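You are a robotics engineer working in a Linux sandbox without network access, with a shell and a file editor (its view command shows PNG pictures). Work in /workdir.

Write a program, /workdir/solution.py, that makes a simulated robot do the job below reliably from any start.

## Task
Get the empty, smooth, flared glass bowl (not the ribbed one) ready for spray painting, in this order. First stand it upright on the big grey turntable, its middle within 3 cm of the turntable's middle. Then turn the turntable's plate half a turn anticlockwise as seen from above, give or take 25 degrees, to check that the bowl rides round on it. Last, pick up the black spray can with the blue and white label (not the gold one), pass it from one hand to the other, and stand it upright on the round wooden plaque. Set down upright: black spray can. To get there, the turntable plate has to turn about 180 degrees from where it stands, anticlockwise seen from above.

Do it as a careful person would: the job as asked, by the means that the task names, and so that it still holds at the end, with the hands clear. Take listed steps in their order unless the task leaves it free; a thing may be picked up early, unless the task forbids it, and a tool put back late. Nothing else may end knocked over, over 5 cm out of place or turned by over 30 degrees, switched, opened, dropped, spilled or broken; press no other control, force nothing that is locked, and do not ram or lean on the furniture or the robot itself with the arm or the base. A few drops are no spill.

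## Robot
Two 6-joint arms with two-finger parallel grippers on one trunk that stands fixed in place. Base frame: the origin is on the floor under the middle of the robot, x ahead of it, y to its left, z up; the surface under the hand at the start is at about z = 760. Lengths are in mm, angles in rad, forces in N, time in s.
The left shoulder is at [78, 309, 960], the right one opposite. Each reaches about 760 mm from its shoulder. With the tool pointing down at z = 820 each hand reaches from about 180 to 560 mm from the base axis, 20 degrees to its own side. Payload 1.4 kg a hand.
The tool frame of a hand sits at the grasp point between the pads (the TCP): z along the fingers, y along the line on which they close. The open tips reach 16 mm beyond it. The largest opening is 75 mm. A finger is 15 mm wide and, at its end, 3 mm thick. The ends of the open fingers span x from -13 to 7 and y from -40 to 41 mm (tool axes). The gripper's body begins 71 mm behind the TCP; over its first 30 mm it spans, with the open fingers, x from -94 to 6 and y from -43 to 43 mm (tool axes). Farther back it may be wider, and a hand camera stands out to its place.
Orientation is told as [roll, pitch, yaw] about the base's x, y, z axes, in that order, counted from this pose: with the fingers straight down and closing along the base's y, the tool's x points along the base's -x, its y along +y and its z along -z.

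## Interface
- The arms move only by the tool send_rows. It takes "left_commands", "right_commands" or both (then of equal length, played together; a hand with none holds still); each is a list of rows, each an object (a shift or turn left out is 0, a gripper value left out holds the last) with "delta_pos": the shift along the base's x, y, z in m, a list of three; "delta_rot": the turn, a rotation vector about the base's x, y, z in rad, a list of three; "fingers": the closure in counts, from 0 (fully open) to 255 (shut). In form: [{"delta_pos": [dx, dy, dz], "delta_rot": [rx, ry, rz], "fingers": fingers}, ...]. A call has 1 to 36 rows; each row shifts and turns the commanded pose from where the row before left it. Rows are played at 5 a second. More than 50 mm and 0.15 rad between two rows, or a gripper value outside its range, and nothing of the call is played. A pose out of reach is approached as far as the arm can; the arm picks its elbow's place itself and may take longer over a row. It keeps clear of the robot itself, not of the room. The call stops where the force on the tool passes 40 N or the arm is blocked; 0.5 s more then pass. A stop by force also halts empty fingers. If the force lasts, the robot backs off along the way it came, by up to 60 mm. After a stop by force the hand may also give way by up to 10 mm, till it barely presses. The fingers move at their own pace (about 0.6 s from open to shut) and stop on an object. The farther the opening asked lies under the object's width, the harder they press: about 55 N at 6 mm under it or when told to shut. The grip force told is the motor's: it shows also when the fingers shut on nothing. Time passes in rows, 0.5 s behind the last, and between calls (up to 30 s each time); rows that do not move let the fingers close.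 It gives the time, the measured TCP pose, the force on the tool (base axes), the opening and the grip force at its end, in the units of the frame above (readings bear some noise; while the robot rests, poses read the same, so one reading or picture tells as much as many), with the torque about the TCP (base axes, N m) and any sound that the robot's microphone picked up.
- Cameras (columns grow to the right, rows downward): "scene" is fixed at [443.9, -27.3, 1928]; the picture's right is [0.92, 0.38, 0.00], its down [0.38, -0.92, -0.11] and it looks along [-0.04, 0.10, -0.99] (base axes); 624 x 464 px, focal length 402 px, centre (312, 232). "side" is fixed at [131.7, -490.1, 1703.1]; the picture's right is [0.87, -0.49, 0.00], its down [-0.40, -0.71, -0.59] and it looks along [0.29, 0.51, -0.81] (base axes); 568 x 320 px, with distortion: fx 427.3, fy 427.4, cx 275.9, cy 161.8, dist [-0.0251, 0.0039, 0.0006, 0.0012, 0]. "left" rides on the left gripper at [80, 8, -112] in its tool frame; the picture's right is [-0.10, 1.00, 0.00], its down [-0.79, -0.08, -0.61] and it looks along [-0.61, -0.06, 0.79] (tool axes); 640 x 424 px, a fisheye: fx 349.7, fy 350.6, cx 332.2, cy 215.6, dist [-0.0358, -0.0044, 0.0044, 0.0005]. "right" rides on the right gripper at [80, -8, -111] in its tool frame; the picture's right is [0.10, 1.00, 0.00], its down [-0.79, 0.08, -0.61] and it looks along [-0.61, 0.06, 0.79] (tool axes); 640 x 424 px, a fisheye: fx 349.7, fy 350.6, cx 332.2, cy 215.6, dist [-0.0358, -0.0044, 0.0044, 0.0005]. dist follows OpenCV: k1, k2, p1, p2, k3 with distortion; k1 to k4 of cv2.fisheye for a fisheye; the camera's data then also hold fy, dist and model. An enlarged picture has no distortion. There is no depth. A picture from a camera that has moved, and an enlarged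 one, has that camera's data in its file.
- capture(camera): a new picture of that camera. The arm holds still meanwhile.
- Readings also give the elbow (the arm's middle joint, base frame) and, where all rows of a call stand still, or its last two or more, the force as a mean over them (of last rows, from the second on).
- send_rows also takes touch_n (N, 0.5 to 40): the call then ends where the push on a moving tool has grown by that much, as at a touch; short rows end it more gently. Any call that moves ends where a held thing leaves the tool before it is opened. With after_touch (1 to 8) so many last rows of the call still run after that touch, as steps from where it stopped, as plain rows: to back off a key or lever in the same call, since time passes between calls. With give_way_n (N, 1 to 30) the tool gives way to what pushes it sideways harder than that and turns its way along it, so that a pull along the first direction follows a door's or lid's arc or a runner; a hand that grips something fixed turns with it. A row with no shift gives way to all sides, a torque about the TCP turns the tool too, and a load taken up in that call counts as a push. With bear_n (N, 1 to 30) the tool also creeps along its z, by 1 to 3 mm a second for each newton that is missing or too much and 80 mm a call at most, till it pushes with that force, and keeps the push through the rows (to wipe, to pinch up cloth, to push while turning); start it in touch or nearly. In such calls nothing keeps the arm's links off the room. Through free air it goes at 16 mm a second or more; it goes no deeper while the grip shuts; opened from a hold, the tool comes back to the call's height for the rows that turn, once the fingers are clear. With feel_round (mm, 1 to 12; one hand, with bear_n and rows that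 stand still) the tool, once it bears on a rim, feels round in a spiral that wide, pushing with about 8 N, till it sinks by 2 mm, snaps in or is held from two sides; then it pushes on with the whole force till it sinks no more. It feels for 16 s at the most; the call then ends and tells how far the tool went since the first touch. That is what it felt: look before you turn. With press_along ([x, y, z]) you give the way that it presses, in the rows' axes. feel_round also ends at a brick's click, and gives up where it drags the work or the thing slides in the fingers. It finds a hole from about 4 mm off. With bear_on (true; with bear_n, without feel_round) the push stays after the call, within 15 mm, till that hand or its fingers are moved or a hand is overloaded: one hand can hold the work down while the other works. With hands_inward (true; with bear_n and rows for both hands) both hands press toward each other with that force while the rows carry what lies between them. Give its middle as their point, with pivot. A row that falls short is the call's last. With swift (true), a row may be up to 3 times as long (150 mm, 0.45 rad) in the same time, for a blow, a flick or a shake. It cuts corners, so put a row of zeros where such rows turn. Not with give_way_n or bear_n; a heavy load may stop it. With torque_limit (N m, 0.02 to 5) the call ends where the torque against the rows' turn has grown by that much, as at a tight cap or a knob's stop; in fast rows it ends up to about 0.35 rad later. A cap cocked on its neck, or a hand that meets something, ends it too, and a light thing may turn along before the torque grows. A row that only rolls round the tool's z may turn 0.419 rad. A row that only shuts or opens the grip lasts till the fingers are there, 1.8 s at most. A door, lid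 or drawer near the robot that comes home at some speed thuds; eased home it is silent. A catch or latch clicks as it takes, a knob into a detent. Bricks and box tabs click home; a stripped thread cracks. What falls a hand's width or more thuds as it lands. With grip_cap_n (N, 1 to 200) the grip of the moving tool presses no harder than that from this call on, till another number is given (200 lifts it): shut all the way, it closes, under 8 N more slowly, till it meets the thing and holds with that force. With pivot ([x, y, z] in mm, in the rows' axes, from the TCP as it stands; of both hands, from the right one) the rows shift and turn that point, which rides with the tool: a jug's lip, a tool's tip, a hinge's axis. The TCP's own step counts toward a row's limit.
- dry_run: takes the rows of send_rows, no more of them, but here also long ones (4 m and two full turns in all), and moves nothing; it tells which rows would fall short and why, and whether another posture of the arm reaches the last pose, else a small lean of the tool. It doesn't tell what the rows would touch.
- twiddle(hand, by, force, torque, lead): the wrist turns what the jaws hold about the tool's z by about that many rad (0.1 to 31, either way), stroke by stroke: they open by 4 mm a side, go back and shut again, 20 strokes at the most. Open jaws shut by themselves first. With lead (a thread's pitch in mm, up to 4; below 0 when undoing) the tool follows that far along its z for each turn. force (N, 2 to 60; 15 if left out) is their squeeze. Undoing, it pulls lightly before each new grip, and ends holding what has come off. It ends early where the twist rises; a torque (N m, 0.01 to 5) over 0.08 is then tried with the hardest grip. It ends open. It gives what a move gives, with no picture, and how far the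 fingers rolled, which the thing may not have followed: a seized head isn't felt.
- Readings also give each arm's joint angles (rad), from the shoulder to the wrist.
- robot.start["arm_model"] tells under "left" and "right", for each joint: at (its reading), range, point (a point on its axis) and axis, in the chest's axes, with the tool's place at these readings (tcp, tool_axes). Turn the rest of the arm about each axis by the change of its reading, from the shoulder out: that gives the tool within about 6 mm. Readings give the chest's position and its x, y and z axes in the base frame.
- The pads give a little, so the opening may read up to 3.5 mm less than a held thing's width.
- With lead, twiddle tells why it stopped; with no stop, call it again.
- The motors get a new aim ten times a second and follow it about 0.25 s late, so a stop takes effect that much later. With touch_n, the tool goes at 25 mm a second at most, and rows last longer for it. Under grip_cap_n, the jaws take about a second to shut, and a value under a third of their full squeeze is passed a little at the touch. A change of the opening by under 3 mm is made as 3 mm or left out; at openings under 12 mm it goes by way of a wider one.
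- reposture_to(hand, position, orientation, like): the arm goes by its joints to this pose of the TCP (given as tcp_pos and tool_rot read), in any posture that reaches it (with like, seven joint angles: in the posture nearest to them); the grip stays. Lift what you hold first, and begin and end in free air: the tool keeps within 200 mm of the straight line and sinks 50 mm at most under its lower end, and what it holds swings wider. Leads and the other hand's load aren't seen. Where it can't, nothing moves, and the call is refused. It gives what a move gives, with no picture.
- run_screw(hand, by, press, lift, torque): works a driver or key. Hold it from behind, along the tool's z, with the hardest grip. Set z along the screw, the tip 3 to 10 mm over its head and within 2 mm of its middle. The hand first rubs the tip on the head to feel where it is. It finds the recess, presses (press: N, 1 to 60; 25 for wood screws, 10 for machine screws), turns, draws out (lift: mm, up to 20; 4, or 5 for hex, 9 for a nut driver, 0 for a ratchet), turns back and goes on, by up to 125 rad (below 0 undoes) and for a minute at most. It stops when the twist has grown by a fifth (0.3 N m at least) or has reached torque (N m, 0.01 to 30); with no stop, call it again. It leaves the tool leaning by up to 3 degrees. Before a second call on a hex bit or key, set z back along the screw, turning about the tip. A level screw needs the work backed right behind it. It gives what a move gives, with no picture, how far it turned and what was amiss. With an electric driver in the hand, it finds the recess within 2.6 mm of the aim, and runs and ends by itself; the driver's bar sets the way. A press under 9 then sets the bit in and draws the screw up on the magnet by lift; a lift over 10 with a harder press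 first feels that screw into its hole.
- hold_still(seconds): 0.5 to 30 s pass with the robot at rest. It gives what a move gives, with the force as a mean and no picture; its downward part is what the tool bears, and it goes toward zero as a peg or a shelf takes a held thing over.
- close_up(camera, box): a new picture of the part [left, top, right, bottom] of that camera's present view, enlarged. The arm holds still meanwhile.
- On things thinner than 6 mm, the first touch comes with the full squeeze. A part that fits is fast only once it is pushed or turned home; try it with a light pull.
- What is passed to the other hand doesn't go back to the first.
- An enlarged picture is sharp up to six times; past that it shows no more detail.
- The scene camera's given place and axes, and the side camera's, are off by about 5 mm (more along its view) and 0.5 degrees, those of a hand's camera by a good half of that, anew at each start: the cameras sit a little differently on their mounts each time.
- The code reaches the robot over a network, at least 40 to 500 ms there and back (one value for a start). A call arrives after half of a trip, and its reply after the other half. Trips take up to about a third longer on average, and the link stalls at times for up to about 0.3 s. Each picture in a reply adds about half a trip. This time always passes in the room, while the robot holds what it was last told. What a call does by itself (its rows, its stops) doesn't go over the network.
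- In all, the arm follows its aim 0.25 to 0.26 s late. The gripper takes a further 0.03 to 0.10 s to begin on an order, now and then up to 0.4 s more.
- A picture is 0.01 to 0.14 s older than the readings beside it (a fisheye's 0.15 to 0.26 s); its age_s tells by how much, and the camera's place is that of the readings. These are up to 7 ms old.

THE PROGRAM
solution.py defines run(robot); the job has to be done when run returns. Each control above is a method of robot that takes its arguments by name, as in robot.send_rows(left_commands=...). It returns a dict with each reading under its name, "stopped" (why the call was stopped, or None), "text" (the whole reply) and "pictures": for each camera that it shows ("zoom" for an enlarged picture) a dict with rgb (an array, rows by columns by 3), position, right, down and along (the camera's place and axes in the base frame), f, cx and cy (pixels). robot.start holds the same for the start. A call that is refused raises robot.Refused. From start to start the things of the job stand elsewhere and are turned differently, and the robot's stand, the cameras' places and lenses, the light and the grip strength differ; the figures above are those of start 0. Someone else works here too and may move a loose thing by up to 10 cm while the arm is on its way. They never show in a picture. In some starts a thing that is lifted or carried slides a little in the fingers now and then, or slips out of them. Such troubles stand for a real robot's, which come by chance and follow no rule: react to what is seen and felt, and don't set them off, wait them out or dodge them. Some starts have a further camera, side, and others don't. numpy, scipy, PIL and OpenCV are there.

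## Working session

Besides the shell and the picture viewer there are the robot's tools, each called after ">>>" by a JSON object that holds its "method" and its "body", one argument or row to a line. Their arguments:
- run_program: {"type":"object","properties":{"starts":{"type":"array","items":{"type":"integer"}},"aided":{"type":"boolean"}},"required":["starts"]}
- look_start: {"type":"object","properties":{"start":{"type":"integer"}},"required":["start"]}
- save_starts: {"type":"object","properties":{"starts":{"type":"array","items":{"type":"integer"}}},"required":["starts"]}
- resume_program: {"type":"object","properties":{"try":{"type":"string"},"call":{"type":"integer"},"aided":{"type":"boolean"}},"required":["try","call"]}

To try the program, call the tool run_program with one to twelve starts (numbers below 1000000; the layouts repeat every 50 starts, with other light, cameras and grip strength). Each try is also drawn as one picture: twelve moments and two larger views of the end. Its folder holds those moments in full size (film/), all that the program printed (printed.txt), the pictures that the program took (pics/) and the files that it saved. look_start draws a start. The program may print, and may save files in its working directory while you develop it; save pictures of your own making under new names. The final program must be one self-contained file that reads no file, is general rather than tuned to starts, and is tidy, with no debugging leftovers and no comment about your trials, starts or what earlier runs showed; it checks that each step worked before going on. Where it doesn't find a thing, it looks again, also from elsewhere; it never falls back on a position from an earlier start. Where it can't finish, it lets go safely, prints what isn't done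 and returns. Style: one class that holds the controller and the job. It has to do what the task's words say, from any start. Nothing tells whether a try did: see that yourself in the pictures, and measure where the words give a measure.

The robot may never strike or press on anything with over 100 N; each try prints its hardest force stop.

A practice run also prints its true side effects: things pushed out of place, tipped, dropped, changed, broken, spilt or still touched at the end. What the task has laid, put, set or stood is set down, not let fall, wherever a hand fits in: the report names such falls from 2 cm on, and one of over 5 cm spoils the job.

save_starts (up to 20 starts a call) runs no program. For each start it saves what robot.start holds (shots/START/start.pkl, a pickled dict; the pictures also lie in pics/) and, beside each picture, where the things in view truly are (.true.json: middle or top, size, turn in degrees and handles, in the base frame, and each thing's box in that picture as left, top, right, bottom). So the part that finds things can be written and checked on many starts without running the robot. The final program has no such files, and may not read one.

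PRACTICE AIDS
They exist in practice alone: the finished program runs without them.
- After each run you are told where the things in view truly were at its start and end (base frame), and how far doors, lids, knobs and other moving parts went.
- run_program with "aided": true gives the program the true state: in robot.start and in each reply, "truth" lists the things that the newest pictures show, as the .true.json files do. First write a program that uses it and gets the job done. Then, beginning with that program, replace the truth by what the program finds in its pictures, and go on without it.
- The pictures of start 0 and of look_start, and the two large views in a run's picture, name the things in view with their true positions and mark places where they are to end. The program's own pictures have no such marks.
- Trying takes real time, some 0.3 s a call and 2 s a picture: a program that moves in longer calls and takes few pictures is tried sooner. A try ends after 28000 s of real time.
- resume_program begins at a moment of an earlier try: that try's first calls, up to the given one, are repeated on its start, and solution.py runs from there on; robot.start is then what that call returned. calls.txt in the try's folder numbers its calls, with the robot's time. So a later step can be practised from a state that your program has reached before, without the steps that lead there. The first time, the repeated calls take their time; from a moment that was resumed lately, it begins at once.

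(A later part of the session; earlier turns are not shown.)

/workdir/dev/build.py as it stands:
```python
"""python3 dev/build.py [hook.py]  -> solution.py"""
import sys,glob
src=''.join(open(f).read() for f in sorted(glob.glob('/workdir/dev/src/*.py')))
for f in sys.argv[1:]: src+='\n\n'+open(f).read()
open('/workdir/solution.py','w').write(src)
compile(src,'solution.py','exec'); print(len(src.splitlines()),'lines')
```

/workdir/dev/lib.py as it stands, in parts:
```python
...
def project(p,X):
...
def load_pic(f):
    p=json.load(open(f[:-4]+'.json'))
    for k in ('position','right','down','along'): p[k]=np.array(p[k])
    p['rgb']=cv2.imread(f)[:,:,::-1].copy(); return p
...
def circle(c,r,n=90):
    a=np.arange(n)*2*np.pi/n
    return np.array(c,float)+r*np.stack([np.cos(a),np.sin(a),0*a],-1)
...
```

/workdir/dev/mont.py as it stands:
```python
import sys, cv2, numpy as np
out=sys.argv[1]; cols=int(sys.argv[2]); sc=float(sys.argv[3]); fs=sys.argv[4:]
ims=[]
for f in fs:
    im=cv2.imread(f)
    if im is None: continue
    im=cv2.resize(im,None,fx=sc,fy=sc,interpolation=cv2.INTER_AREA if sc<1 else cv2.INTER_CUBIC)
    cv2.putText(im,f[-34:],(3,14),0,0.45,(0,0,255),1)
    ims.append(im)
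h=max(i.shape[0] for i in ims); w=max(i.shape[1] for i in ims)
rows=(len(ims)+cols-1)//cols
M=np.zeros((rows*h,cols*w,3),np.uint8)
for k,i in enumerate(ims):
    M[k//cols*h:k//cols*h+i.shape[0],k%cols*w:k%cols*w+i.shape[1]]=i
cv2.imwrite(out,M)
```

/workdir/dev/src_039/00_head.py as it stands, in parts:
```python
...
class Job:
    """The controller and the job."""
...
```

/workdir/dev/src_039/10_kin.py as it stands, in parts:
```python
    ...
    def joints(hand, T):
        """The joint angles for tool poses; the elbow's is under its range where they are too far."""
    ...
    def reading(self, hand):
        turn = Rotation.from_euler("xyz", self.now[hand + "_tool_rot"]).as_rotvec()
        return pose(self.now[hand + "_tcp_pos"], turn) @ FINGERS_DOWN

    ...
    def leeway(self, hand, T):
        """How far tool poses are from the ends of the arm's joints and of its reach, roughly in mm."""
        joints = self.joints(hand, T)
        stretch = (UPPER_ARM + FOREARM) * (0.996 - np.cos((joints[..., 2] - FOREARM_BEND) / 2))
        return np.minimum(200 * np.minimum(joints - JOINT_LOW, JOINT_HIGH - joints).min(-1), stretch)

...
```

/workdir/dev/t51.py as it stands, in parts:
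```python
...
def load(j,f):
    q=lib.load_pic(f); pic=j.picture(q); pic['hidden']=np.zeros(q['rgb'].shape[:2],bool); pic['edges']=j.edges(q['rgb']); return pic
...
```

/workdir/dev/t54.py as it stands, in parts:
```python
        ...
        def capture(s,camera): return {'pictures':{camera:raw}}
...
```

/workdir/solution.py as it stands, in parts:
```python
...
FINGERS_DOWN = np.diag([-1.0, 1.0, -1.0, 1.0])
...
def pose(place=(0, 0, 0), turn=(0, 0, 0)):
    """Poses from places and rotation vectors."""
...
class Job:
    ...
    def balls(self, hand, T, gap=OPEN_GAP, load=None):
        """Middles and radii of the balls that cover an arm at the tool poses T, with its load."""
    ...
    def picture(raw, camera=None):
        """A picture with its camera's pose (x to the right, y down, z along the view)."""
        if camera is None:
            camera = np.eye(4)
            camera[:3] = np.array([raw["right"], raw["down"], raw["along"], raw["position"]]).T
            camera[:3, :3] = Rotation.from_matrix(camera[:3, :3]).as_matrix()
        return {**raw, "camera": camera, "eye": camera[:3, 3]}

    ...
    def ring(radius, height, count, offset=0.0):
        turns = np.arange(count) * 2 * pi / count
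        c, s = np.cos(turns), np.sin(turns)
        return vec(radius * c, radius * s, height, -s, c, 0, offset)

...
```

```bash
cd /workdir/dev; diff -r src src_039 && echo same; cat > h_probe.py <<'E'
def run(robot):
    s=robot.start; j=Job(robot)
    print(s['text'][:900])
    T=j.reading('right'); print('joints',j.joints('right',T).round(2),'leeway',j.leeway('right',T))
    for cam in ('scene','right'):
        cv2.imwrite(f'probe_{cam}.png',robot.capture(camera=cam)['pictures'][cam]['rgb'][:,:,::-1])
E
python3 build.py h_probe.py; grep -A14 TURN_PLATE ../runs/041_start139/log.txt | cut -c1-200 | head -60
```

```text
same
1617 lines
#81 t145 TURN_PLATE
#82 t152   r 5r f255 at [ 150. -525. 1097.] moved [-0.6  0.7  1.6] [ 0.1 -0.2 -0.3] B0.0/-0.4 F [-0.  2. -3.] w 0.0  
#82 t152 ANCHOR30 right [0.  1.  1.9] [-0.2 -0.1 -0.4] 0.10
#83 t159   r 30r  at [ 501. -170.  828.] miss [-0.5 -1.5  1.7] [-0.4  0.3  0.2] B0.0/-0.7 F [-6. -6.  1.] w 0.0  
#85 t160 SIGHT right plate sup 0.63 change [-5.5  3.6 -3.3] [ 0.5  0.2 -0.5] err [-8.1 14.6  1.2] [ 1.6 -3.3  0.4] | vs true [1.3 3.6 0. ] tilt 0.0/None z0
#86 t163   r 9r  at [ 506. -172.  804.] miss [-0.5 -0.  -1.3] [ 0.3 -0.1 -0.3] B0.0/0.2 F [-2. -2.  2.] w 0.0  
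#87 t165   r 8r  at [ 508. -172.  799.] miss [0.8 0.2 4.2] [-0.6 -0.3  0.5] B0.0/-0.8 F [-2. -3.  3.] w 0.0  
#88 t167   r 5r  at [ 508. -172.  799.] miss [ 0.1  0.6 -0.5] [ 0.1  0.1 -0. ] B-4.0/-4.7 F [-0.  0.  6.] w 0.0  
#89 t174   r 30r  at [ 449. -238.  783.] miss [ 0.8  0.6 -0.5] [ 0.1 -0.6  0.1] B-4.0/-5.1 F [2. 2. 0.] w 0.0  
#90 t180   r 28r  at [ 450. -309.  776.] moved [  1.4 -70.6  -6.2] [ 5.3  1.5 39.8] B-4.0/-4.4 F [-1.  2.  4.] w 0.0  
#91 t182   r 5r  at [ 453. -310.  778.] miss [ 2.5 -0.6  1.3] [-0.  -0.4  0.5] B0.0/-0.4 F [-1. -1.  2.] w 0.0  
#92 t184   r 9r  at [ 450. -309.  809.] miss [-0.7 -0.2 -1.3] [0.  0.  0.1] B0.0/-0.8 F [-0.  1. -3.] w 0.0  
#92 t184 ANCHOR30 right [2.8 0.5 4.5] [-0.1 -0.3 -0.3] 0.19
#93 t192   r 32r  at [ 153. -523. 1094.] miss [-0.6  0.7 -1.1] [-0.2 -0.   0.1] B0.0/-0.8 F [ 1.  0. -3.] w 0.0  
#93 t192 ANCHOR11 right [-1.1  0.2  4.1] [-0.3 -0.1 -0.6] 0.47
--
#99 t192 TURN_PLATE
#100 t198   r 5r f255 at [ 153. -524. 1094.] moved [-0.1 -0.2  0.4] [-0.1 -0.1  0. ] B0.0/-0.9 F [ 1. -0. -2.] w 0.0  
#100 t198 ANCHOR30 right [-1.   0.4  3.7] [-0.2 -0.  -0.6] 0.16
#101 t205   r 31r  at [ 484. -188.  829.] miss [-1.9  0.5 -1. ] [-0.   0.4 -0.2] B0.0/0.4 F [2. 2. 0.] w 0.0  
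#103 t206 SIGHT right plate sup 0.64 change [-0.7  0.3 -0.3] [ 0.2  0.2 -0.1] err [-7.5 14.6  0.8] [ 1.7 -3.3  0.4] | vs true [1.8 3.  0. ] tilt 0.0/None z0
#104 t209   r 8r  at [ 484. -192.  804.] miss [-1.4 -2.4 -1.3] [-0.2  0.4  0.2] B0.0/0.8 F [-3. -2.  2.] w 0.0  
#105 t210   r 1r  at [ 484. -190.  804.] miss [-1.3 -0.2 -1.4] [-0.2  0.2  0.1] B0.0/0.7 F [-3. -3.  1.] w 0.0  
#106 t212   r 8r  at [ 488. -189.  800.] miss [2.6 0.7 4.2] [ 0.2 -0.8 -0.2] B0.0/-0.5 F [-1.  0.  2.] w 0.0  
#107 t214   r 5r  at [ 488. -188.  799.] miss [ 0.1  0.2 -0.5] [-0.2  0.2  0.2] B-4.0/-4.7 F [-0.  1.  6.] w 0.0  
#108 t220   r 30r  at [ 445. -265.  782.] miss [ 0.8  0.1 -0.9] [ 0.1 -0.4  0.4] B-4.0/-5.1 F [-1.  0.  2.] w 0.0  
#109 t227   r 28r  at [ 465. -334.  777.] moved [ 19.8 -68.8  -5.3] [ 5.2  1.2 39.2] B-4.0/-4.3 F [-2.  0.  4.] w 0.0  
#110 t228   r 5r  at [ 468. -332.  778.] miss [2.3 1.5 0.8] [ 0.2 -0.4  0.8] B0.0/-0.4 F [-1. -1.  4.] w 0.0  
#111 t231   r 9r  at [ 465. -333.  810.] miss [-0.6 -0.  -0.8] [-0.  -0.2  0.2] B0.0/-1.1 F [ 1.  0. -3.] w 0.0  
#111 t231 ANCHOR30 right [2.6 0.2 4.1] [-0.  -0.1 -0.4] 0.17
#112 t238   r 32r  at [ 152. -524. 1095.] miss [-1.6 -0.1 -0.2] [-0.   0.2 -0. ] B0.0/-0.2 F [ 0. -2. -1.] w 0.0  
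--
#118 t238 TURN_PLATE
#119 t244   r 5r f255 at [ 152. -525. 1095.] moved [-0.1 -0.2  0.2] [-0.1 -0.   0. ] B0.0/-0.4 F [ 1. -1. -1.] w 0.0  
#119 t244 ANCHOR30 right [-0.   1.2  3. ] [-0.4 -0.2 -0.5] 0.14
#120 t249   r 23r  at [ 520. -362.  830.] miss [-0.1 -1.5  1.6] [-0.  -0.2  0.1] B0.0/-0.4 F [-2. -1.  0.] w 0.0  
#122 t250 SIGHT right plate sup 0.78 change [-3.3 -0.8  1.4] [-0.1 -0.5  0.1] err [-6.9 -2.8  7.8] [-2.8 -5.   1. ] | vs true [1.5 3.4 0. ] tilt 0.0/None z0
#123 t253   r 9r  at [ 523. -359.  801.] miss [-0.8  1.2 -1.5] [0.2 0.3 0. ] B0.0/-0.4 F [-4.  1.  1.] w 0.0  
#124 t256   r 8r  at [ 526. -362.  798.] miss [ 2.9 -2.5  5.2] [-0.3 -0.8 -0.2] B0.0/-0.7 F [0. 0. 3.] w 0.0  
#125 t257   r 5r  at [ 528. -364.  797.] miss [ 1.5 -1.8 -0.8] [-0.4 -0.7 -0. ] B-4.0/-4.9 F [ 2. -0.  6.] w 0.0  
#126 t261   r 14r  at [ 552. -367.  801.] miss [ 2.1 -0.1  4.7] [ 0.7 -0.7 -0.4] B-4.0/-5.0 F [-6.  3.  5.] w 0.0  
#127 t263   r 5r  at [ 553. -366.  802.] miss [1.6 0.4 1.1] [ 0.2 -0.4  0.3] B0.0/-1.7 F [ 6. -5.  0.] w 0.0  
#128 t265   r 9r  at [ 550. -367.  828.] miss [-2.6 -0.  -7.8] [-0.3  0.9  0.1] B0.0/-0.1 F [ 3. -1. -2.] w 0.0  
#128 t265 ANCHOR30 right [ 2.8 -1.4  8.7] [-0.6 -0.7 -0.1] 0.34
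#129 t272   r 28r  at [ 155. -524. 1095.] miss [0.2 0.2 0.3] [ 0.2 -0.1 -0.4] B0.0/0.7 F [ 1. -1.  1.] w 0.0  
#129 t272 ANCHOR11 right [-2.  -0.1  0.4] [-0.7  0.3  0.3] 0.35
#129 t272 SURVEY
```

>>> {"method": "resume_program", "body": {
  "try": "040_start139",
  "call": 131,
  "aided": true
}}

```text
start 139: the program ran to its end; ended at 243 s after 2 calls; force stops 0; side effects: turntable plate is still touched; picture: runs/042_start139/film.png
truly, at the start (base frame, mm): flared bowl middle [744.0, -58.0, 807.0], turned -156.0 degrees; turntable top [556.0, -262.0, 786.0], turned -135.0 degrees; turntable plate middle [556.0, -262.0, 782.0], turned to 0.0 degrees (shut 0.0, open 360.0); black spray paint can middle [565.0, 241.0, 873.0], turned 113.0 degrees; round wooden plaque middle [386.0, -21.0, 766.0], turned 171.0 degrees; black can trigger middle [577.0, 213.0, 960.0], turned to -0.0 degrees (shut 0.0, open 17.0); sanding block middle [255.0, -445.0, 775.0], turned -60.0 degrees; outlet switch middle [397.0, -483.0, 798.0], turned to 14.0 degrees (shut -14.0, open 14.0); art brush middle [233.0, -516.0, 764.0], turned -47.0 degrees
truly, at the end (base frame, mm): flared bowl middle [554.0, -265.0, 833.0], turned -75.0 degrees; turntable top [556.0, -262.0, 786.0], turned -52.0 degrees; turntable plate middle [556.0, -262.0, 782.0], turned to 82.7 degrees (shut 0.0, open 360.0); black spray paint can middle [565.0, 241.0, 873.0], turned 113.0 degrees; round wooden plaque middle [386.0, -21.0, 766.0], turned 171.0 degrees; outlet switch middle [397.0, -483.0, 798.0], turned to 14.0 degrees (shut -14.0, open 14.0); glue gun plug middle [453.0, -537.0, 801.0], turned -135.0 degrees; glue gun cord middle [690.0, -516.0, 771.0];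 sanding block middle [255.0, -445.0, 775.0], turned -60.0 degrees; art brush middle [233.0, -516.0, 764.0], turned -47.0 degrees; glue gun middle [824.0, -325.0, 790.0], turned -90.0 degrees; glue gun trigger middle [824.0, -328.0, 798.0], turned to -0.0 degrees (shut 0.0, open 18.0); loaded glue stick middle [824.0, -352.0, 852.0], slid to 30.0 (shut 0.0, open 100.0); art brush middle [209.0, -541.0, 764.0], turned -43.0 degrees; wire stand middle [824.0, -299.0, 775.0], turned to -0.0 degrees (shut 0.0, open 60.0); sheet of paper middle [847.0, -268.0, 762.0], its own corners [[908.0, -156.0, 775.0], [770.0, -165.0, 760.0], [784.0, -380.0, 760.0], [920.0, -372.0, 777.0]], 100% lying open
truly, parts that move: turntable plate turns from 0 (shut) to 360 (open) degrees: 0 at the start, -4.1 to 82.7 on the way, 82.7 at the end; black can trigger turns from 0 (shut) to 17 (open) degrees: -0 at the start, -0 to -0 on the way, -0 at the end; outlet switch turns from -14 (shut) to 14 (open) degrees: 14 at the start, 14 to 14 on the way, 14 at the end; desk fan vanes turns from 0 (shut) to 180 (open) degrees: 0 at the start, 0 to 0 on the way, 0 at the end; wire stand turns from 0 (shut) to 60 (open) degrees: -0 at the start, -0 to -0 on the way, -0 at the end; glue gun trigger turns from 0 (shut) to 18 (open) degrees: -0 at the start, -0 to -0 on the way, -0 at the end; loaded glue stick slides from 0 (shut) to 100 (open) mm: 30 at the start, 30 to 30 on the way, 30 at the end
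time_s: 242.0
left_tcp_pos: [128.5, 528.3, 1117.9]
left_tool_rot: [0.057, -0.67, 1.163]
left_force: [0.7, 0.4, 0.3]
left_moment: [0.01, -0.02, 0.03]
left_grip_width: 74.9
left_gripper_force: 0.1
left_joint angles: [-1.271, -0.433, 0.0, 1.686, 1.218, 1.56, -0.084]
left_elbow: [33.1, 212.9, 1199.9]
right_tcp_pos: [501.9, -353.6, 802.1]
right_tool_rot: [0.899, 0.087, -0.334]
right_force: [-4.5, 2.5, 5.5]
right_moment: [0.03, -0.01, -0.04]
right_grip_width: 0.0
right_gripper_force: 35.4
right_joint angles: [-0.407, 1.189, 0.0, 0.962, 1.169, 0.681, -0.119]
right_elbow: [303.0, -405.0, 1058.0]
right joints allow a turn about the tool's z of: [2.269, -1.92]
chest position: [0.0, 0.1, 959.9]
chest axes: [[1.0, 0.0, 0.0001], [0.0, 1.0, 0.0], [-0.0001, 0.0, 1.0]]
joints [-0.41  1.19  0.97  1.17  0.89 -0.12] leeway 31.570848259856422
```

```bash
cd /workdir/dev; cat > h_probe.py <<'E'
def run(robot):
    s=robot.start; j=Job(robot)
    print('\n'.join(l[:300] for l in s['text'].split('\n') if not l.startswith(('left','chest','truth'))))
    T=j.reading('right'); print('joints',j.joints('right',T).round(2),'leeway',j.leeway('right',T))
    for cam in ('scene','right'):
        cv2.imwrite(f'probe_{cam}.png',robot.capture(camera=cam)['pictures'][cam]['rgb'][:,:,::-1])
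E
python3 build.py h_probe.py; grep -A28 'LIFT right' ../runs/041_start139/log.txt | cut -c1-200 | head -32
```

```text
1617 lines
#38 t82 LIFT right
#39 t84   r 7r  at [ 689. -108.  827.] miss [2.4 0.2 0.2] [ 0.4 -0.6 -0.1] B4.7/3.4 F [-1. -0. -3.] w 3.8  
#40 t87   r 11r  at [ 681. -111.  841.] miss [-6.3 -2.7 -8.9] [-0.6  2.  -0. ] B4.7/5.3 F [-3. -0. -3.] w 3.8  
#41 t88   r 4r  at [ 683. -110.  842.] miss [-3.8 -1.5 -8.2] [-0.2  1.1 -0.1] B4.7/5.0 F [-8. -3. -4.] w 3.8  
#42 t90   r 4r  at [ 684. -110.  845.] miss [-2.7 -2.  -5.2] [-0.1  1.  -0.3] B4.7/5.3 F [-7. -2. -6.] w 3.8  
#44 t91 LOAD right bowl sup 0.66 change [0.8 0.7 3. ] [-0.2 -1.   0. ] | vs true [10.7  5.3  5.4] tilt 0.2/0 z774.0
#45 t93   r 3r  at [ 688. -109.  852.] miss [0.6 0.3 4. ] [ 0.1 -0.2 -0.2] B4.7/5.3 F [ 8.  2. -2.] w 3.8  
#46 t94   r 3r  at [ 683. -110.  841.] miss [-4.4 -1.1 -6.7] [-0.2  0.8 -0.1] B4.7/4.1 F [-2. -2. -4.] w 3.8  
#47 t96   r 4r  at [ 688. -109.  845.] miss [ 0.1  0.  -2.8] [ 0.   0.5 -0.2] B4.7/5.2 F [-3.  0. -4.] w 3.8  
#47 t96 DELIVER right plate
#49 t96 INSPECT plate sup 0.87 at [ 557.5 -258.9  786. ] | vs true [1.5 3.1 0. ] tilt 0.0/None z0
#49 t96 BRING right [ 557.1 -258.7  786. ]z[ 0.  0. 10.]
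#50 t100   r 15r  at [ 574. -125.  846.] miss [-3.1 -2.6 -8.6] [-0.2  0.9  0.1] B4.7/4.4 F [-0. -1. -4.] w 7.7  
#51 t101   r 1r  at [ 577. -124.  851.] moved [3.5 1.5 5. ] [ 0.2 -0.9 -0.1] B4.7/3.9 F [ 0. -0. -4.] w 3.6  
#52 t101 LOAD right bowl sup 0.65 change [ 0.7 -2.9  0.9] [ 0.1 -0.5 -0. ] | vs true [4.7 2.3 4.7] tilt 0.2/1 z781.0
#53 t105   r 13r  at [ 467. -134.  861.] miss [-2.4 -1.1 -3.9] [-0.3  1.  -0.1] B4.7/5.7 F [ 5.  2. -5.] w 3.6  
#55 t106 LOAD right bowl sup 0.55 change [ 5.4  2.4 -2.2] [ 0.5 -1.1 -0. ] | vs true [9.9 6.4 3.2] tilt 0.4/1 z788.0
#56 t110   r 12r  at [ 362. -148.  877.] miss [-0.3  1.3 -0.1] [0.2 0.1 0.5] B4.7/5.0 F [ 4.  2. -4.] w 3.6  
#58 t111 LOAD right bowl sup 0.57 change [ 1.1  0.3 -1.2] [-0.   0.1  0. ] | vs true [10.7  7.2  3.3] tilt 0.7/1 z800.0
#59 t114   r 11r  at [ 412. -223.  875.] miss [-4.4 -2.9 -2.8] [-0.2  0.8 -0.7] B4.7/5.7 F [-4. -1. -3.] w 3.6  
#61 t115 LOAD right bowl sup 0.58 change [-0.3  0.3 -0.1] [0.1 0.2 0. ] | vs true [11.7  3.8  1. ] tilt 1.4/2 z800.0
#62 t119   r 14r  at [ 472. -290.  878.] miss [-2.1  0.9 -0.8] [0.  0.2 0.1] B4.7/5.1 F [ 2.  1. -4.] w 3.6  
#64 t120 SIGHT right plate sup 0.74 change [-8.9 -2.2 -0.9] [ 0.9 -0.4 -0.1] err [-3.5  3.  16.6] [-0.3 -5.   0.5] | vs true [1.1 3.3 0. ] tilt 0.0/None z0
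#64 t120 SET_DOWN right 
#66 t122 LOAD right bowl sup 0.51 change [-0.4  1.7 -0.5] [ 0.5  0.4 -0. ] | vs true [3.7 1.9 0.4] tilt 1.7/1 z807.0
#67 t124   r 4r  at [ 479. -290.  865.] miss [-3.  -0.3 -2.1] [ 0.5  0.8 -0.3] B4.7/5.5 F [-1. -0. -5.] w 3.6  
#68 t125   r 3r  at [ 481. -289.  867.] miss [-0.8  0.4 -0.7] [ 0.2  0.1 -0.2] B4.7/5.1 F [ 1.  0. -3.] w 3.6  
#69 t128   r 9r  at [ 480. -290.  857.] miss [-0.6 -0.3  1.4] [0.  0.  0.1] B4.7/5.3 F [ 0.  0. -1.] w 3.6  
#69 t128 LET_GO right
```

>>> {"method": "resume_program", "body": {
  "try": "040_start139",
  "call": 52
}}

```text
start 139: the program ran to its end; ended at 103 s after 2 calls; force stops 0; side effects: flared bowl is still touched; picture: runs/043_start139/film.png
truly, at the start (base frame, mm): flared bowl middle [744.0, -58.0, 807.0], turned -156.0 degrees; turntable top [556.0, -262.0, 786.0], turned -135.0 degrees; turntable plate middle [556.0, -262.0, 782.0], turned to 0.0 degrees (shut 0.0, open 360.0); black spray paint can middle [565.0, 241.0, 873.0], turned 113.0 degrees; round wooden plaque middle [386.0, -21.0, 766.0], turned 171.0 degrees; black can trigger middle [577.0, 213.0, 960.0], turned to -0.0 degrees (shut 0.0, open 17.0); sanding block middle [255.0, -445.0, 775.0], turned -60.0 degrees; outlet switch middle [397.0, -483.0, 798.0], turned to 14.0 degrees (shut -14.0, open 14.0); art brush middle [233.0, -516.0, 764.0], turned -47.0 degrees
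truly, at the end (base frame, mm): flared bowl middle [690.0, -107.0, 809.0], turned -157.0 degrees; turntable top [556.0, -262.0, 786.0], turned -135.0 degrees; turntable plate middle [556.0, -262.0, 782.0], turned to 0.0 degrees (shut 0.0, open 360.0); black spray paint can middle [565.0, 241.0, 873.0], turned 113.0 degrees; round wooden plaque middle [386.0, -21.0, 766.0], turned 171.0 degrees; wire stand middle [824.0, -299.0, 775.0], turned to -0.0 degrees (shut 0.0, open 60.0); sheet of paper middle [847.0, -268.0, 762.0], its own corners [[908.0, -156.0, 775.0], [770.0, -165.0, 760.0], [784.0, -380.0, 760.0], [920.0, -372.0, 777.0]], 100% lying open; glue gun trigger middle [824.0, -328.0, 798.0], turned to -0.0 degrees (shut 0.0, open 18.0); glue gun middle [824.0, -325.0, 790.0], turned -90.0 degrees; loaded glue stick middle [824.0, -352.0, 852.0], slid to 30.0 (shut 0.0, open 100.0); glue gun cord middle [690.0, -516.0, 771.0]; black can trigger middle [577.0, 213.0, 960.0], turned to -0.0 degrees (shut 0.0, open 17.0); outlet switch middle [397.0, -483.0, 798.0], turned to 14.0 degrees (shut -14.0, open 14.0); ribbed bowl middle [948.0, 116.0, 804.0], turned -135.0 degrees; glue gun plug middle [453.0, -537.0, 801.0], turned -135.0 degrees; bag of wooden balls middle [968.0, 125.0, 776.0], its own corners [[891.0, 142.0, 774.0], [911.0, 72.0, 770.0], [1032.0, 103.0, 802.0], [1012.0, 174.0, 805.0]], 86% lying open
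truly, parts that move: turntable plate turns from 0 (shut) to 360 (open) degrees: 0 at the start, 0 to 0 on the way, 0 at the end; black can trigger turns from 0 (shut) to 17 (open) degrees: -0 at the start, -0 to -0 on the way, -0 at the end; outlet switch turns from -14 (shut) to 14 (open) degrees: 14 at the start, 14 to 14 on the way, 14 at the end; desk fan vanes turns from 0 (shut) to 180 (open) degrees: 0 at the start, 0 to 0 on the way, 0 at the end; wire stand turns from 0 (shut) to 60 (open) degrees: -0 at the start, -0 to -0 on the way, -0 at the end; glue gun trigger turns from 0 (shut) to 18 (open) degrees: -0 at the start, -0 to -0 on the way, -0 at the end; loaded glue stick slides from 0 (shut) to 100 (open) mm: 30 at the start, 30 to 30 on the way, 30 at the end
time_s: 102.5
right_tcp_pos: [683.8, -142.4, 902.8]
right_tool_rot: [-0.715, -0.038, 2.035]
right_force: [-11.3, -2.1, 1.4]
right_moment: [0.03, -0.22, 0.13]
right_grip_width: 4.3
right_gripper_force: 54.8
right_joint angles: [0.276, 0.925, 0.0, 1.014, 0.499, 1.419, -1.691]
right_elbow: [282.0, -237.0, 1119.0]
right joints allow a turn about the tool's z of: [1.047, -0.349]
joints [ 0.28  0.93  1.02  0.5   0.15 -1.69] leeway 36.20789614984073
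```

```bash
cd /workdir/dev; python3 build.py; cd ../runs; ls 043_start139 040_start139/pics | head -40; python3 ../dev/mont.py /workdir/tmp/m139.png 3 0.8 043_start139/probe_scene.png 043_start139/probe_right.png 040_start139/film/04_118s.png
```

```text
1609 lines
040_start139/pics:
000_left.json
000_left.png
000_right.json
000_right.png
000_scene.json
000_scene.png
000_side.json
000_side.png
007_scene.json
007_scene.png
008_zoom.json
008_zoom.png
009_zoom.json
009_zoom.png
010_zoom.json
010_zoom.png
011_zoom.json
011_zoom.png
012_zoom.json
012_zoom.png
013_zoom.json
013_zoom.png
018_left.json
018_left.png
022_left.json
022_left.png
028_right.json
028_right.png
032_right.json
032_right.png
039_right.json
039_right.png
044_right.json
044_right.png
049_right.json
049_right.png
060_right.json
060_right.png
065_scene.json
```

View /workdir/tmp/m139.png

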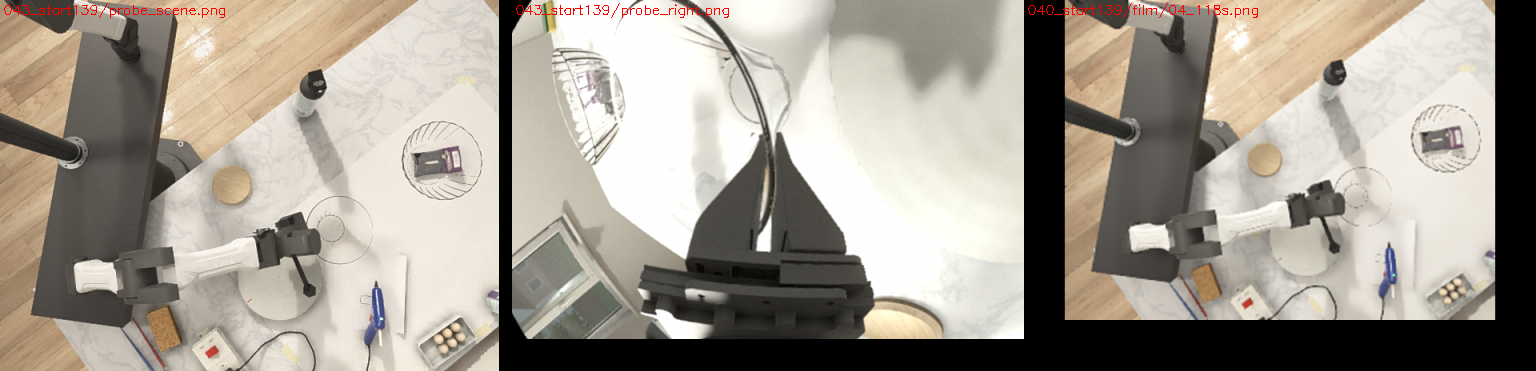

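```bash
cd /workdir/dev; ls ../runs/043_start139 ../runs/043_start139/pics; cat > t61.py <<'E'
import sys; sys.path.insert(0,'/workdir')
from solution import *
import lib,glob
np.set_printoptions(precision=1,suppress=True)
for f in sorted(glob.glob('/workdir/runs/040_start139/pics/0[3-9]*_right.png')):
    p=lib.load_pic(f); print(f[-13:],np.array(p['position']),np.array(p['along'])*10)
for f in sorted(glob.glob('/workdir/runs/043_start139/pics/*_right.png')):
    p=lib.load_pic(f); print(f[-13:],np.array(p['position']),np.array(p['along'])*10)
f=sorted(glob.glob('/workdir/runs/043_start139/pics/*_scene.png'))[-1]; raw=lib.load_pic(f); pic=Job.picture(raw)
im=cv2.resize(raw['rgb'],None,fx=2,fy=2)
def dots(P,c):
    for u,v in Job.project(pic,np.array(P,float)): cv2.circle(im,(int(2*u),int(2*v)),2,c,-1)
dots(Job.ring(88.5,93,40)[:,:3]+[690,-107,762],(255,0,0)); dots(Job.ring(88.5,93,40)[:,:3]+[754,-107,822],(0,0,255)); dots([[683.8,-142.4,902.8]],(0,255,0))
cv2.imwrite('/workdir/tmp/p139.png',im[300:900,400:1150,::-1])
E
python3 t61.py
```

```text
../runs/043_start139:
calls.txt
film
film.png
pics
printed.txt
probe_right.png
probe_scene.png
solution.py

../runs/043_start139/pics:
070_scene.json
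070_scene.png
071_right.json
071_right.png
032_right.png [ 373.   -71.6 1054.6] [ 5.   3.2 -8. ]
039_right.png [ 634.8 -238.4  969.7] [ 0.3  7.5 -6.6]
044_right.png [ 655.2 -224.   950.9] [ 0.2  7.5 -6.6]
049_right.png [ 678.7 -208.8  916.8] [ 0.2  7.5 -6.7]
060_right.png [ 683.4 -206.3  940.8] [ 0.3  7.5 -6.7]
072_right.png [ 644.6 -257.2  942.3] [ 0.4  7.4 -6.7]
079_right.png [ 635.4 -245.4  942.9] [ 0.5  7.4 -6.7]
081_right.png [ 635.4 -245.4  942.9] [ 0.5  7.4 -6.7]
071_right.png [ 655.9 -248.9  971. ] [ 1.   7.7 -6.3]
```

View /workdir/tmp/p139.png

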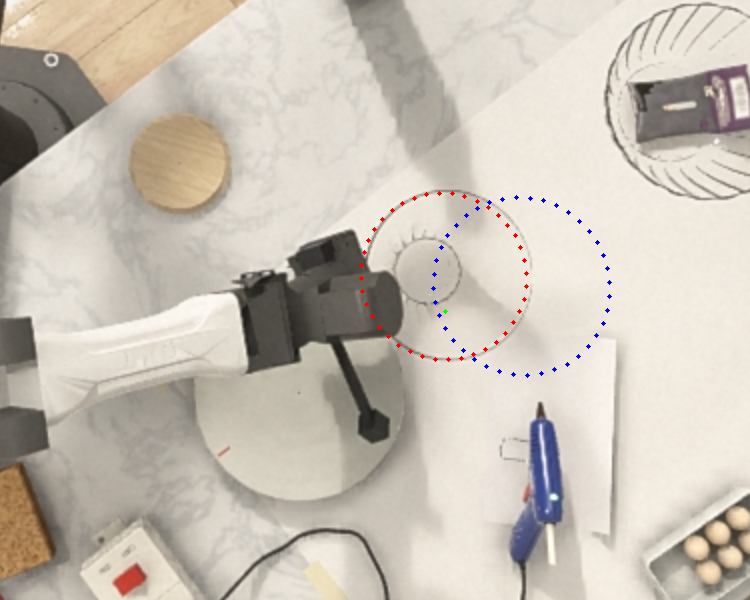

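```bash
cd /workdir/dev; cat > t62.py <<'E'
import sys; sys.path.insert(0,'/workdir')
from solution import *
import lib,glob
np.set_printoptions(precision=1,suppress=True)
R='/workdir/runs/'
raw=lib.load_pic(R+'043_start139/pics/070_scene.png'); pic=Job.picture(raw)
im=cv2.resize(raw['rgb'],None,fx=2,fy=2)
j=Job.__new__(Job); j.rng=np.random.default_rng(0)
T=pose([683.8,-142.4,902.8],Rotation.from_euler('xyz',[-0.715,-0.038,2.035]).as_rotvec())@FINGERS_DOWN
m,r=j.balls('right',T,4)
for (u,v),rr,p in zip(Job.project(pic,m),r,m): cv2.circle(im,(int(2*u),int(2*v)),int(2*rr*pic['f']/((p-pic['eye'])@pic['along'])),(0,200,0),1)
a=cv2.resize(im[350:850,150:1000],(721,424))
out=[a]
for f,bowl in (('040_start139/pics/049_right.png',(744,-58,760)),('040_start139/pics/060_right.png',(744,-58,775)),('043_start139/pics/071_right.png',(690,-107,762))):
    h=Job.picture(lib.load_pic(R+f)); b=h['rgb'].copy()
    for P,c in ((Job.ring(88.5,93,80)[:,:3]+bowl,(255,0,0)),(Job.ring(38.5,0,40)[:,:3]+bowl,(255,0,0)),(Job.ring(119,0,90)[:,:3]+[556,-262,786],(0,0,255)),(Job.ring(60,0,50)[:,:3]+[386,-21,772],(0,160,0)),(Job.ring(104,0,50)[:,:3]+[948,116,847],(200,0,200))):
        for u,v in Job.project(h,P): cv2.circle(b,(int(u),int(v)),2,c,-1)
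    out.append(cv2.copyMakeBorder(b,0,0,0,81,0))
cv2.imwrite('/workdir/tmp/p139.png',np.vstack([np.hstack(out[:2]),np.hstack(out[2:])])[:,:,::-1])
E
python3 t62.py
```

```text
(no output)
```

View /workdir/tmp/p139.png

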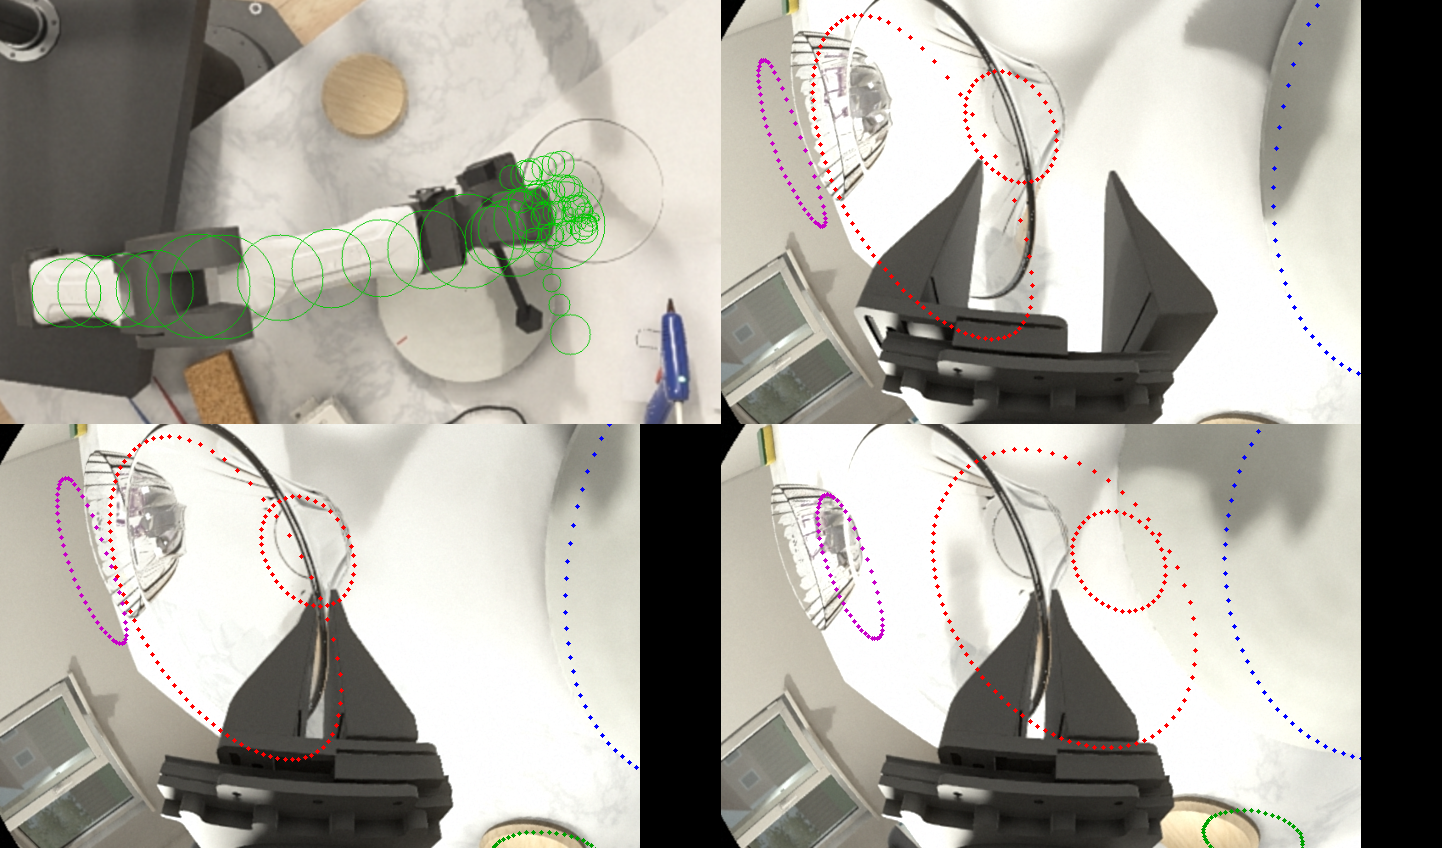

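```bash
cd /workdir/dev; cat > t63.py <<'E'
import sys; sys.path.insert(0,'/workdir')
from solution import *
import lib,glob,json
np.set_printoptions(precision=1,suppress=True)
R='/workdir/runs/'
fs=sorted(glob.glob(R+'040_start139/pics/*_right.png'))
fs=[f for f in fs if 60<=int(f[-13:-10])<=135][:8]
out=[]
for f in fs:
    h=Job.picture(lib.load_pic(f)); b=h['rgb'].copy(); print(f[-13:],h['eye'],np.array(h['along'])*10,json.load(open(f[:-3]+'json')).get('age_s'))
    for P,c in ((Job.ring(119,0,90)[:,:3]+[556,-262,786],(0,0,255)),(Job.ring(60,0,50)[:,:3]+[386,-21,772],(0,160,0)),(Job.ring(104,0,50)[:,:3]+[948,116,847],(200,0,200))):
        for u,v in Job.project(h,P): cv2.circle(b,(int(u),int(v)),3,c,-1)
    cv2.putText(b,f[-13:],(5,25),0,0.9,(255,0,0),2)
    out.append(cv2.resize(b,None,fx=0.6,fy=0.6,interpolation=cv2.INTER_AREA))
cv2.imwrite('/workdir/tmp/p139.png',np.vstack([np.hstack(out[:4]),np.hstack(out[4:])])[:,:,::-1])
E
python3 t63.py
```

```text
060_right.png [ 683.4 -206.3  940.8] [ 0.3  7.5 -6.7] 0.181
072_right.png [ 644.6 -257.2  942.3] [ 0.4  7.4 -6.7] 0.184
079_right.png [ 635.4 -245.4  942.9] [ 0.5  7.4 -6.7] 0.17
081_right.png [ 635.4 -245.4  942.9] [ 0.5  7.4 -6.7] 0.16
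103_right.png [504.1 -54.8 972.2] [ 5.8 -5.1 -6.4] 0.164
106_right.png [523.3 -50.9 952.7] [ 5.8 -5.  -6.4] 0.161
110_right.png [551.3 -47.  917.6] [ 5.8 -5.  -6.4] 0.185
118_right.png [549.  -46.4 936. ] [ 5.7 -5.  -6.5] 0.159
```

View /workdir/tmp/p139.png

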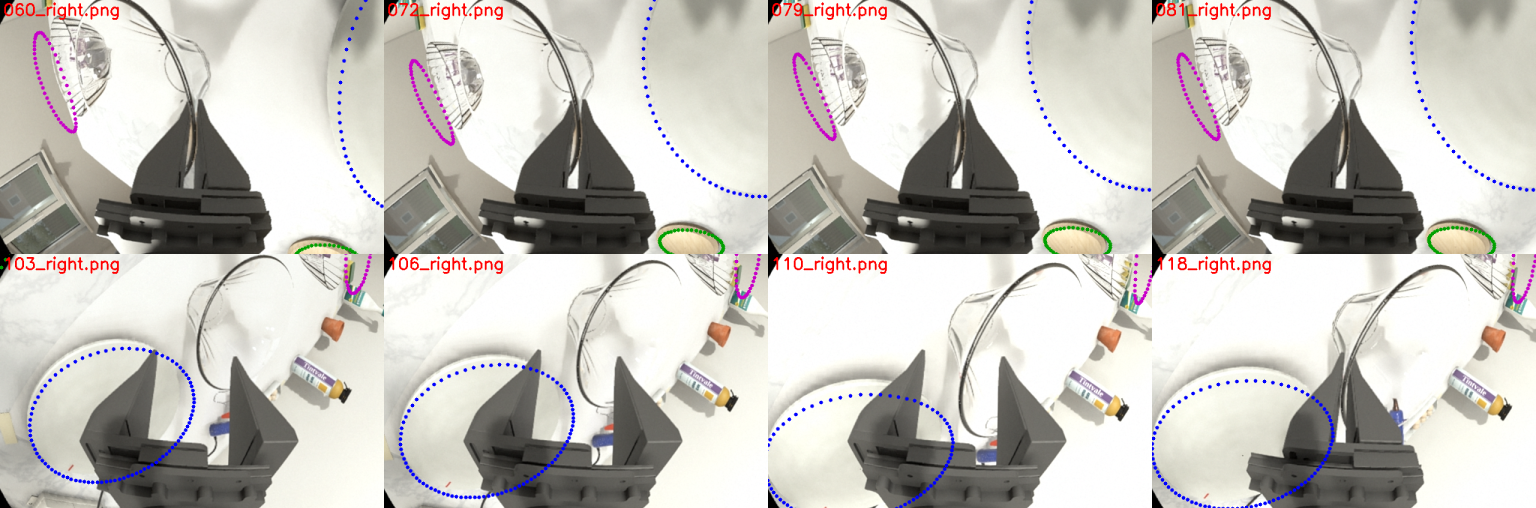

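```bash
cd /workdir/dev; cat > h_probe.py <<'E'
def run(robot):
    def show(tag,s):
        t=[x for x in s.get('truth',[]) if x['name']=='flared bowl']
        print(tag,s['time_s'],s['right_tcp_pos'],s['right_tool_rot'],s['right_force'],s['right_grip_width'],t[0]['centre'] if t else '',t[0].get('tilt') if t else '')
    show('start',robot.start)
    for i in range(3):
        show('cap',robot.capture(camera='scene'))
    for i in range(5):
        show('hold',robot.hold_still(seconds=0.5)); show('cap',robot.capture(camera='scene'))
E
python3 build.py h_probe.py
```

```text
1620 lines
```

>>> {"method": "resume_program", "body": {
  "try": "040_start139",
  "call": 52,
  "aided": true
}}

```text
start 139: the program crashed; ended at 103 s after 1 calls; force stops 0; side effects: flared bowl is still touched; picture: runs/044_start139/film.png
truly, at the start (base frame, mm): flared bowl middle [744.0, -58.0, 807.0], turned -156.0 degrees; turntable top [556.0, -262.0, 786.0], turned -135.0 degrees; turntable plate middle [556.0, -262.0, 782.0], turned to 0.0 degrees (shut 0.0, open 360.0); black spray paint can middle [565.0, 241.0, 873.0], turned 113.0 degrees; round wooden plaque middle [386.0, -21.0, 766.0], turned 171.0 degrees; black can trigger middle [577.0, 213.0, 960.0], turned to -0.0 degrees (shut 0.0, open 17.0); sanding block middle [255.0, -445.0, 775.0], turned -60.0 degrees; outlet switch middle [397.0, -483.0, 798.0], turned to 14.0 degrees (shut -14.0, open 14.0); art brush middle [233.0, -516.0, 764.0], turned -47.0 degrees
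truly, at the end (base frame, mm): flared bowl middle [689.0, -107.0, 808.0], turned -157.0 degrees; turntable top [556.0, -262.0, 786.0], turned -135.0 degrees; turntable plate middle [556.0, -262.0, 782.0], turned to 0.0 degrees (shut 0.0, open 360.0); black spray paint can middle [565.0, 241.0, 873.0], turned 113.0 degrees; round wooden plaque middle [386.0, -21.0, 766.0], turned 171.0 degrees; wire stand middle [824.0, -299.0, 775.0], turned to -0.0 degrees (shut 0.0, open 60.0); sheet of paper middle [847.0, -268.0, 762.0], its own corners [[908.0, -156.0, 775.0], [770.0, -165.0, 760.0], [784.0, -380.0, 760.0], [920.0, -372.0, 777.0]], 100% lying open; glue gun middle [824.0, -325.0, 790.0], turned -90.0 degrees; loaded glue stick middle [824.0, -352.0, 852.0], slid to 30.0 (shut 0.0, open 100.0); glue gun cord middle [690.0, -516.0, 771.0]; black can trigger middle [577.0, 213.0, 960.0], turned to -0.0 degrees (shut 0.0, open 17.0); outlet switch middle [397.0, -483.0, 798.0], turned to 14.0 degrees (shut -14.0, open 14.0); ribbed bowl middle [948.0, 116.0, 804.0], turned -135.0 degrees; glue gun plug middle [453.0, -537.0, 801.0], turned -135.0 degrees; bag of wooden balls middle [968.0, 125.0, 776.0], its own corners [[891.0, 142.0, 774.0], [911.0, 72.0, 770.0], [1032.0, 103.0, 802.0], [1012.0, 174.0, 805.0]], 86% lying open
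truly, parts that move: turntable plate turns from 0 (shut) to 360 (open) degrees: 0 at the start, 0 to 0 on the way, 0 at the end; black can trigger turns from 0 (shut) to 17 (open) degrees: -0 at the start, -0 to -0 on the way, -0 at the end; outlet switch turns from -14 (shut) to 14 (open) degrees: 14 at the start, 14 to 14 on the way, 14 at the end; wire stand turns from 0 (shut) to 60 (open) degrees: -0 at the start, -0 to -0 on the way, -0 at the end; loaded glue stick slides from 0 (shut) to 100 (open) mm: 30 at the start, 30 to 30 on the way, 30 at the end
start 102.5 [683.8, -142.4, 902.8] [-0.715, -0.038, 2.035] [-11.3, -2.1, 1.4] 4.3 [689.0, -107.0, 808.0] 2
Traceback (most recent call last):
  File "solution.py", line 1618, in run
    show('cap',robot.capture(camera='scene'))
    ~~~~^^^^^^^^^^^^^^^^^^^^^^^^^^^^^^^^^^^^^
  File "solution.py", line 1615, in show
    print(tag,s['time_s'],s['right_tcp_pos'],s['right_tool_rot'],s['right_force'],s['right_grip_width'],t[0]['centre'] if t else '',t[0].get('tilt') if t else '')
              ~^^^^^^^^^^
KeyError: 'time_s'
```

```bash
cd /workdir/dev; cat > h_probe.py <<'E'
def run(robot):
    def show(tag,s):
        t=[x for x in s.get('truth',[]) if x['name']=='flared bowl']
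        print(tag,*[s.get(k,'') for k in ('time_s','right_tcp_pos','right_tool_rot','right_force','right_grip_width')],t[0]['centre'] if t else '',t[0].get('tilt') if t else '')
    show('start',robot.start)
    for i in range(4):
        show('hold',robot.hold_still(seconds=0.5)); show('cap',robot.capture(camera='scene'))
    for i in range(2):
        show('rows',robot.send_rows(right_commands=[{}]*2)); show('cap',robot.capture(camera='scene'))
E
python3 build.py h_probe.py
```

```text
1620 lines
```

>>> {"method": "resume_program", "body": {
  "try": "040_start139",
  "call": 52,
  "aided": true
}}

```text
start 139: the program ran to its end; ended at 111 s after 12 calls; force stops 0; side effects: flared bowl is still touched; picture: runs/045_start139/film.png
truly, at the start (base frame, mm): flared bowl middle [744.0, -58.0, 807.0], turned -156.0 degrees; turntable top [556.0, -262.0, 786.0], turned -135.0 degrees; turntable plate middle [556.0, -262.0, 782.0], turned to 0.0 degrees (shut 0.0, open 360.0); black spray paint can middle [565.0, 241.0, 873.0], turned 113.0 degrees; round wooden plaque middle [386.0, -21.0, 766.0], turned 171.0 degrees; black can trigger middle [577.0, 213.0, 960.0], turned to -0.0 degrees (shut 0.0, open 17.0); sanding block middle [255.0, -445.0, 775.0], turned -60.0 degrees; outlet switch middle [397.0, -483.0, 798.0], turned to 14.0 degrees (shut -14.0, open 14.0); art brush middle [233.0, -516.0, 764.0], turned -47.0 degrees
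truly, at the end (base frame, mm): flared bowl middle [710.0, -109.0, 831.0], turned -158.0 degrees; turntable top [556.0, -262.0, 786.0], turned -135.0 degrees; turntable plate middle [556.0, -262.0, 782.0], turned to 0.0 degrees (shut 0.0, open 360.0); black spray paint can middle [565.0, 241.0, 873.0], turned 113.0 degrees; round wooden plaque middle [386.0, -21.0, 766.0], turned 171.0 degrees; wire stand middle [824.0, -299.0, 775.0], turned to -0.0 degrees (shut 0.0, open 60.0); sheet of paper middle [847.0, -268.0, 762.0], its own corners [[908.0, -156.0, 775.0], [770.0, -165.0, 760.0], [784.0, -380.0, 760.0], [920.0, -372.0, 777.0]], 100% lying open; glue gun middle [824.0, -325.0, 790.0], turned -90.0 degrees; loaded glue stick middle [824.0, -352.0, 852.0], slid to 30.0 (shut 0.0, open 100.0); glue gun cord middle [690.0, -516.0, 771.0]; black can trigger middle [577.0, 213.0, 960.0], turned to -0.0 degrees (shut 0.0, open 17.0); ribbed bowl middle [948.0, 116.0, 804.0], turned -135.0 degrees; outlet switch middle [397.0, -483.0, 798.0], turned to 14.0 degrees (shut -14.0, open 14.0); bag of wooden balls middle [968.0, 125.0, 776.0], its own corners [[891.0, 142.0, 774.0], [911.0, 72.0, 770.0], [1032.0, 103.0, 802.0], [1012.0, 174.0, 805.0]], 86% lying open; glue gun plug middle [453.0, -537.0, 801.0], turned -135.0 degrees; large wooden ball middle [1018.0, -372.0, 776.0], turned -43.0 degrees
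truly, parts that move: turntable plate turns from 0 (shut) to 360 (open) degrees: 0 at the start, 0 to 0 on the way, 0 at the end; black can trigger turns from 0 (shut) to 17 (open) degrees: -0 at the start, -0 to -0 on the way, -0 at the end; outlet switch turns from -14 (shut) to 14 (open) degrees: 14 at the start, 14 to 14 on the way, 14 at the end; wire stand turns from 0 (shut) to 60 (open) degrees: -0 at the start, -0 to -0 on the way, -0 at the end; loaded glue stick slides from 0 (shut) to 100 (open) mm: 30 at the start, 30 to 30 on the way, 30 at the end
start 102.5 [683.8, -142.4, 902.8] [-0.715, -0.038, 2.035] [-11.3, -2.1, 1.4] 4.3 [689.0, -107.0, 808.0] 2
hold 103.7 [658.6, -151.1, 859.8] [-0.574, -0.068, 2.018] [-13.9, -3.0, -3.5] 4.3 [693.0, -109.0, 809.0] 4
cap      [695.0, -111.0, 809.0] 4
hold 105.2 [653.0, -156.8, 850.7] [-0.534, -0.071, 2.007] [-13.1, -3.3, -2.9] 4.3 [710.0, -109.0, 832.0] 2
cap      [710.0, -109.0, 832.0] 2
hold 106.8 [653.2, -156.9, 850.7] [-0.534, -0.071, 2.005] [-13.0, -2.8, -3.4] 4.3 [710.0, -109.0, 832.0] 2
cap      [710.0, -109.0, 832.0] 2
hold 108.3 [653.3, -157.0, 850.7] [-0.534, -0.071, 2.005] [-11.8, -2.6, -4.0] 4.3 [710.0, -109.0, 832.0] 2
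cap      [710.0, -109.0, 832.0] 2
rows 109.7 [653.4, -157.0, 850.8] [-0.536, -0.071, 2.005] [-11.9, -3.0, -4.1] 4.3 [710.0, -109.0, 832.0] 2
cap      [710.0, -109.0, 832.0] 2
rows 111.1 [653.5, -157.1, 850.8] [-0.536, -0.071, 2.005] [-12.2, -2.9, -3.4] 4.3 [710.0, -109.0, 831.0] 2
cap      [710.0, -109.0, 831.0] 2
```

```bash
cd /workdir/dev; python3 build.py; cd ..; md5sum solution.py runs/040_start131/solution.py; tail -5 solution.py
```

```text
1609 lines
c26b8ef1968eada52704b653468ceac9  solution.py
c26b8ef1968eada52704b653468ceac9  runs/040_start131/solution.py
        print(f"Not done: {undone}." if undone else "Done.")


def run(robot):
    Job(robot).run()
```

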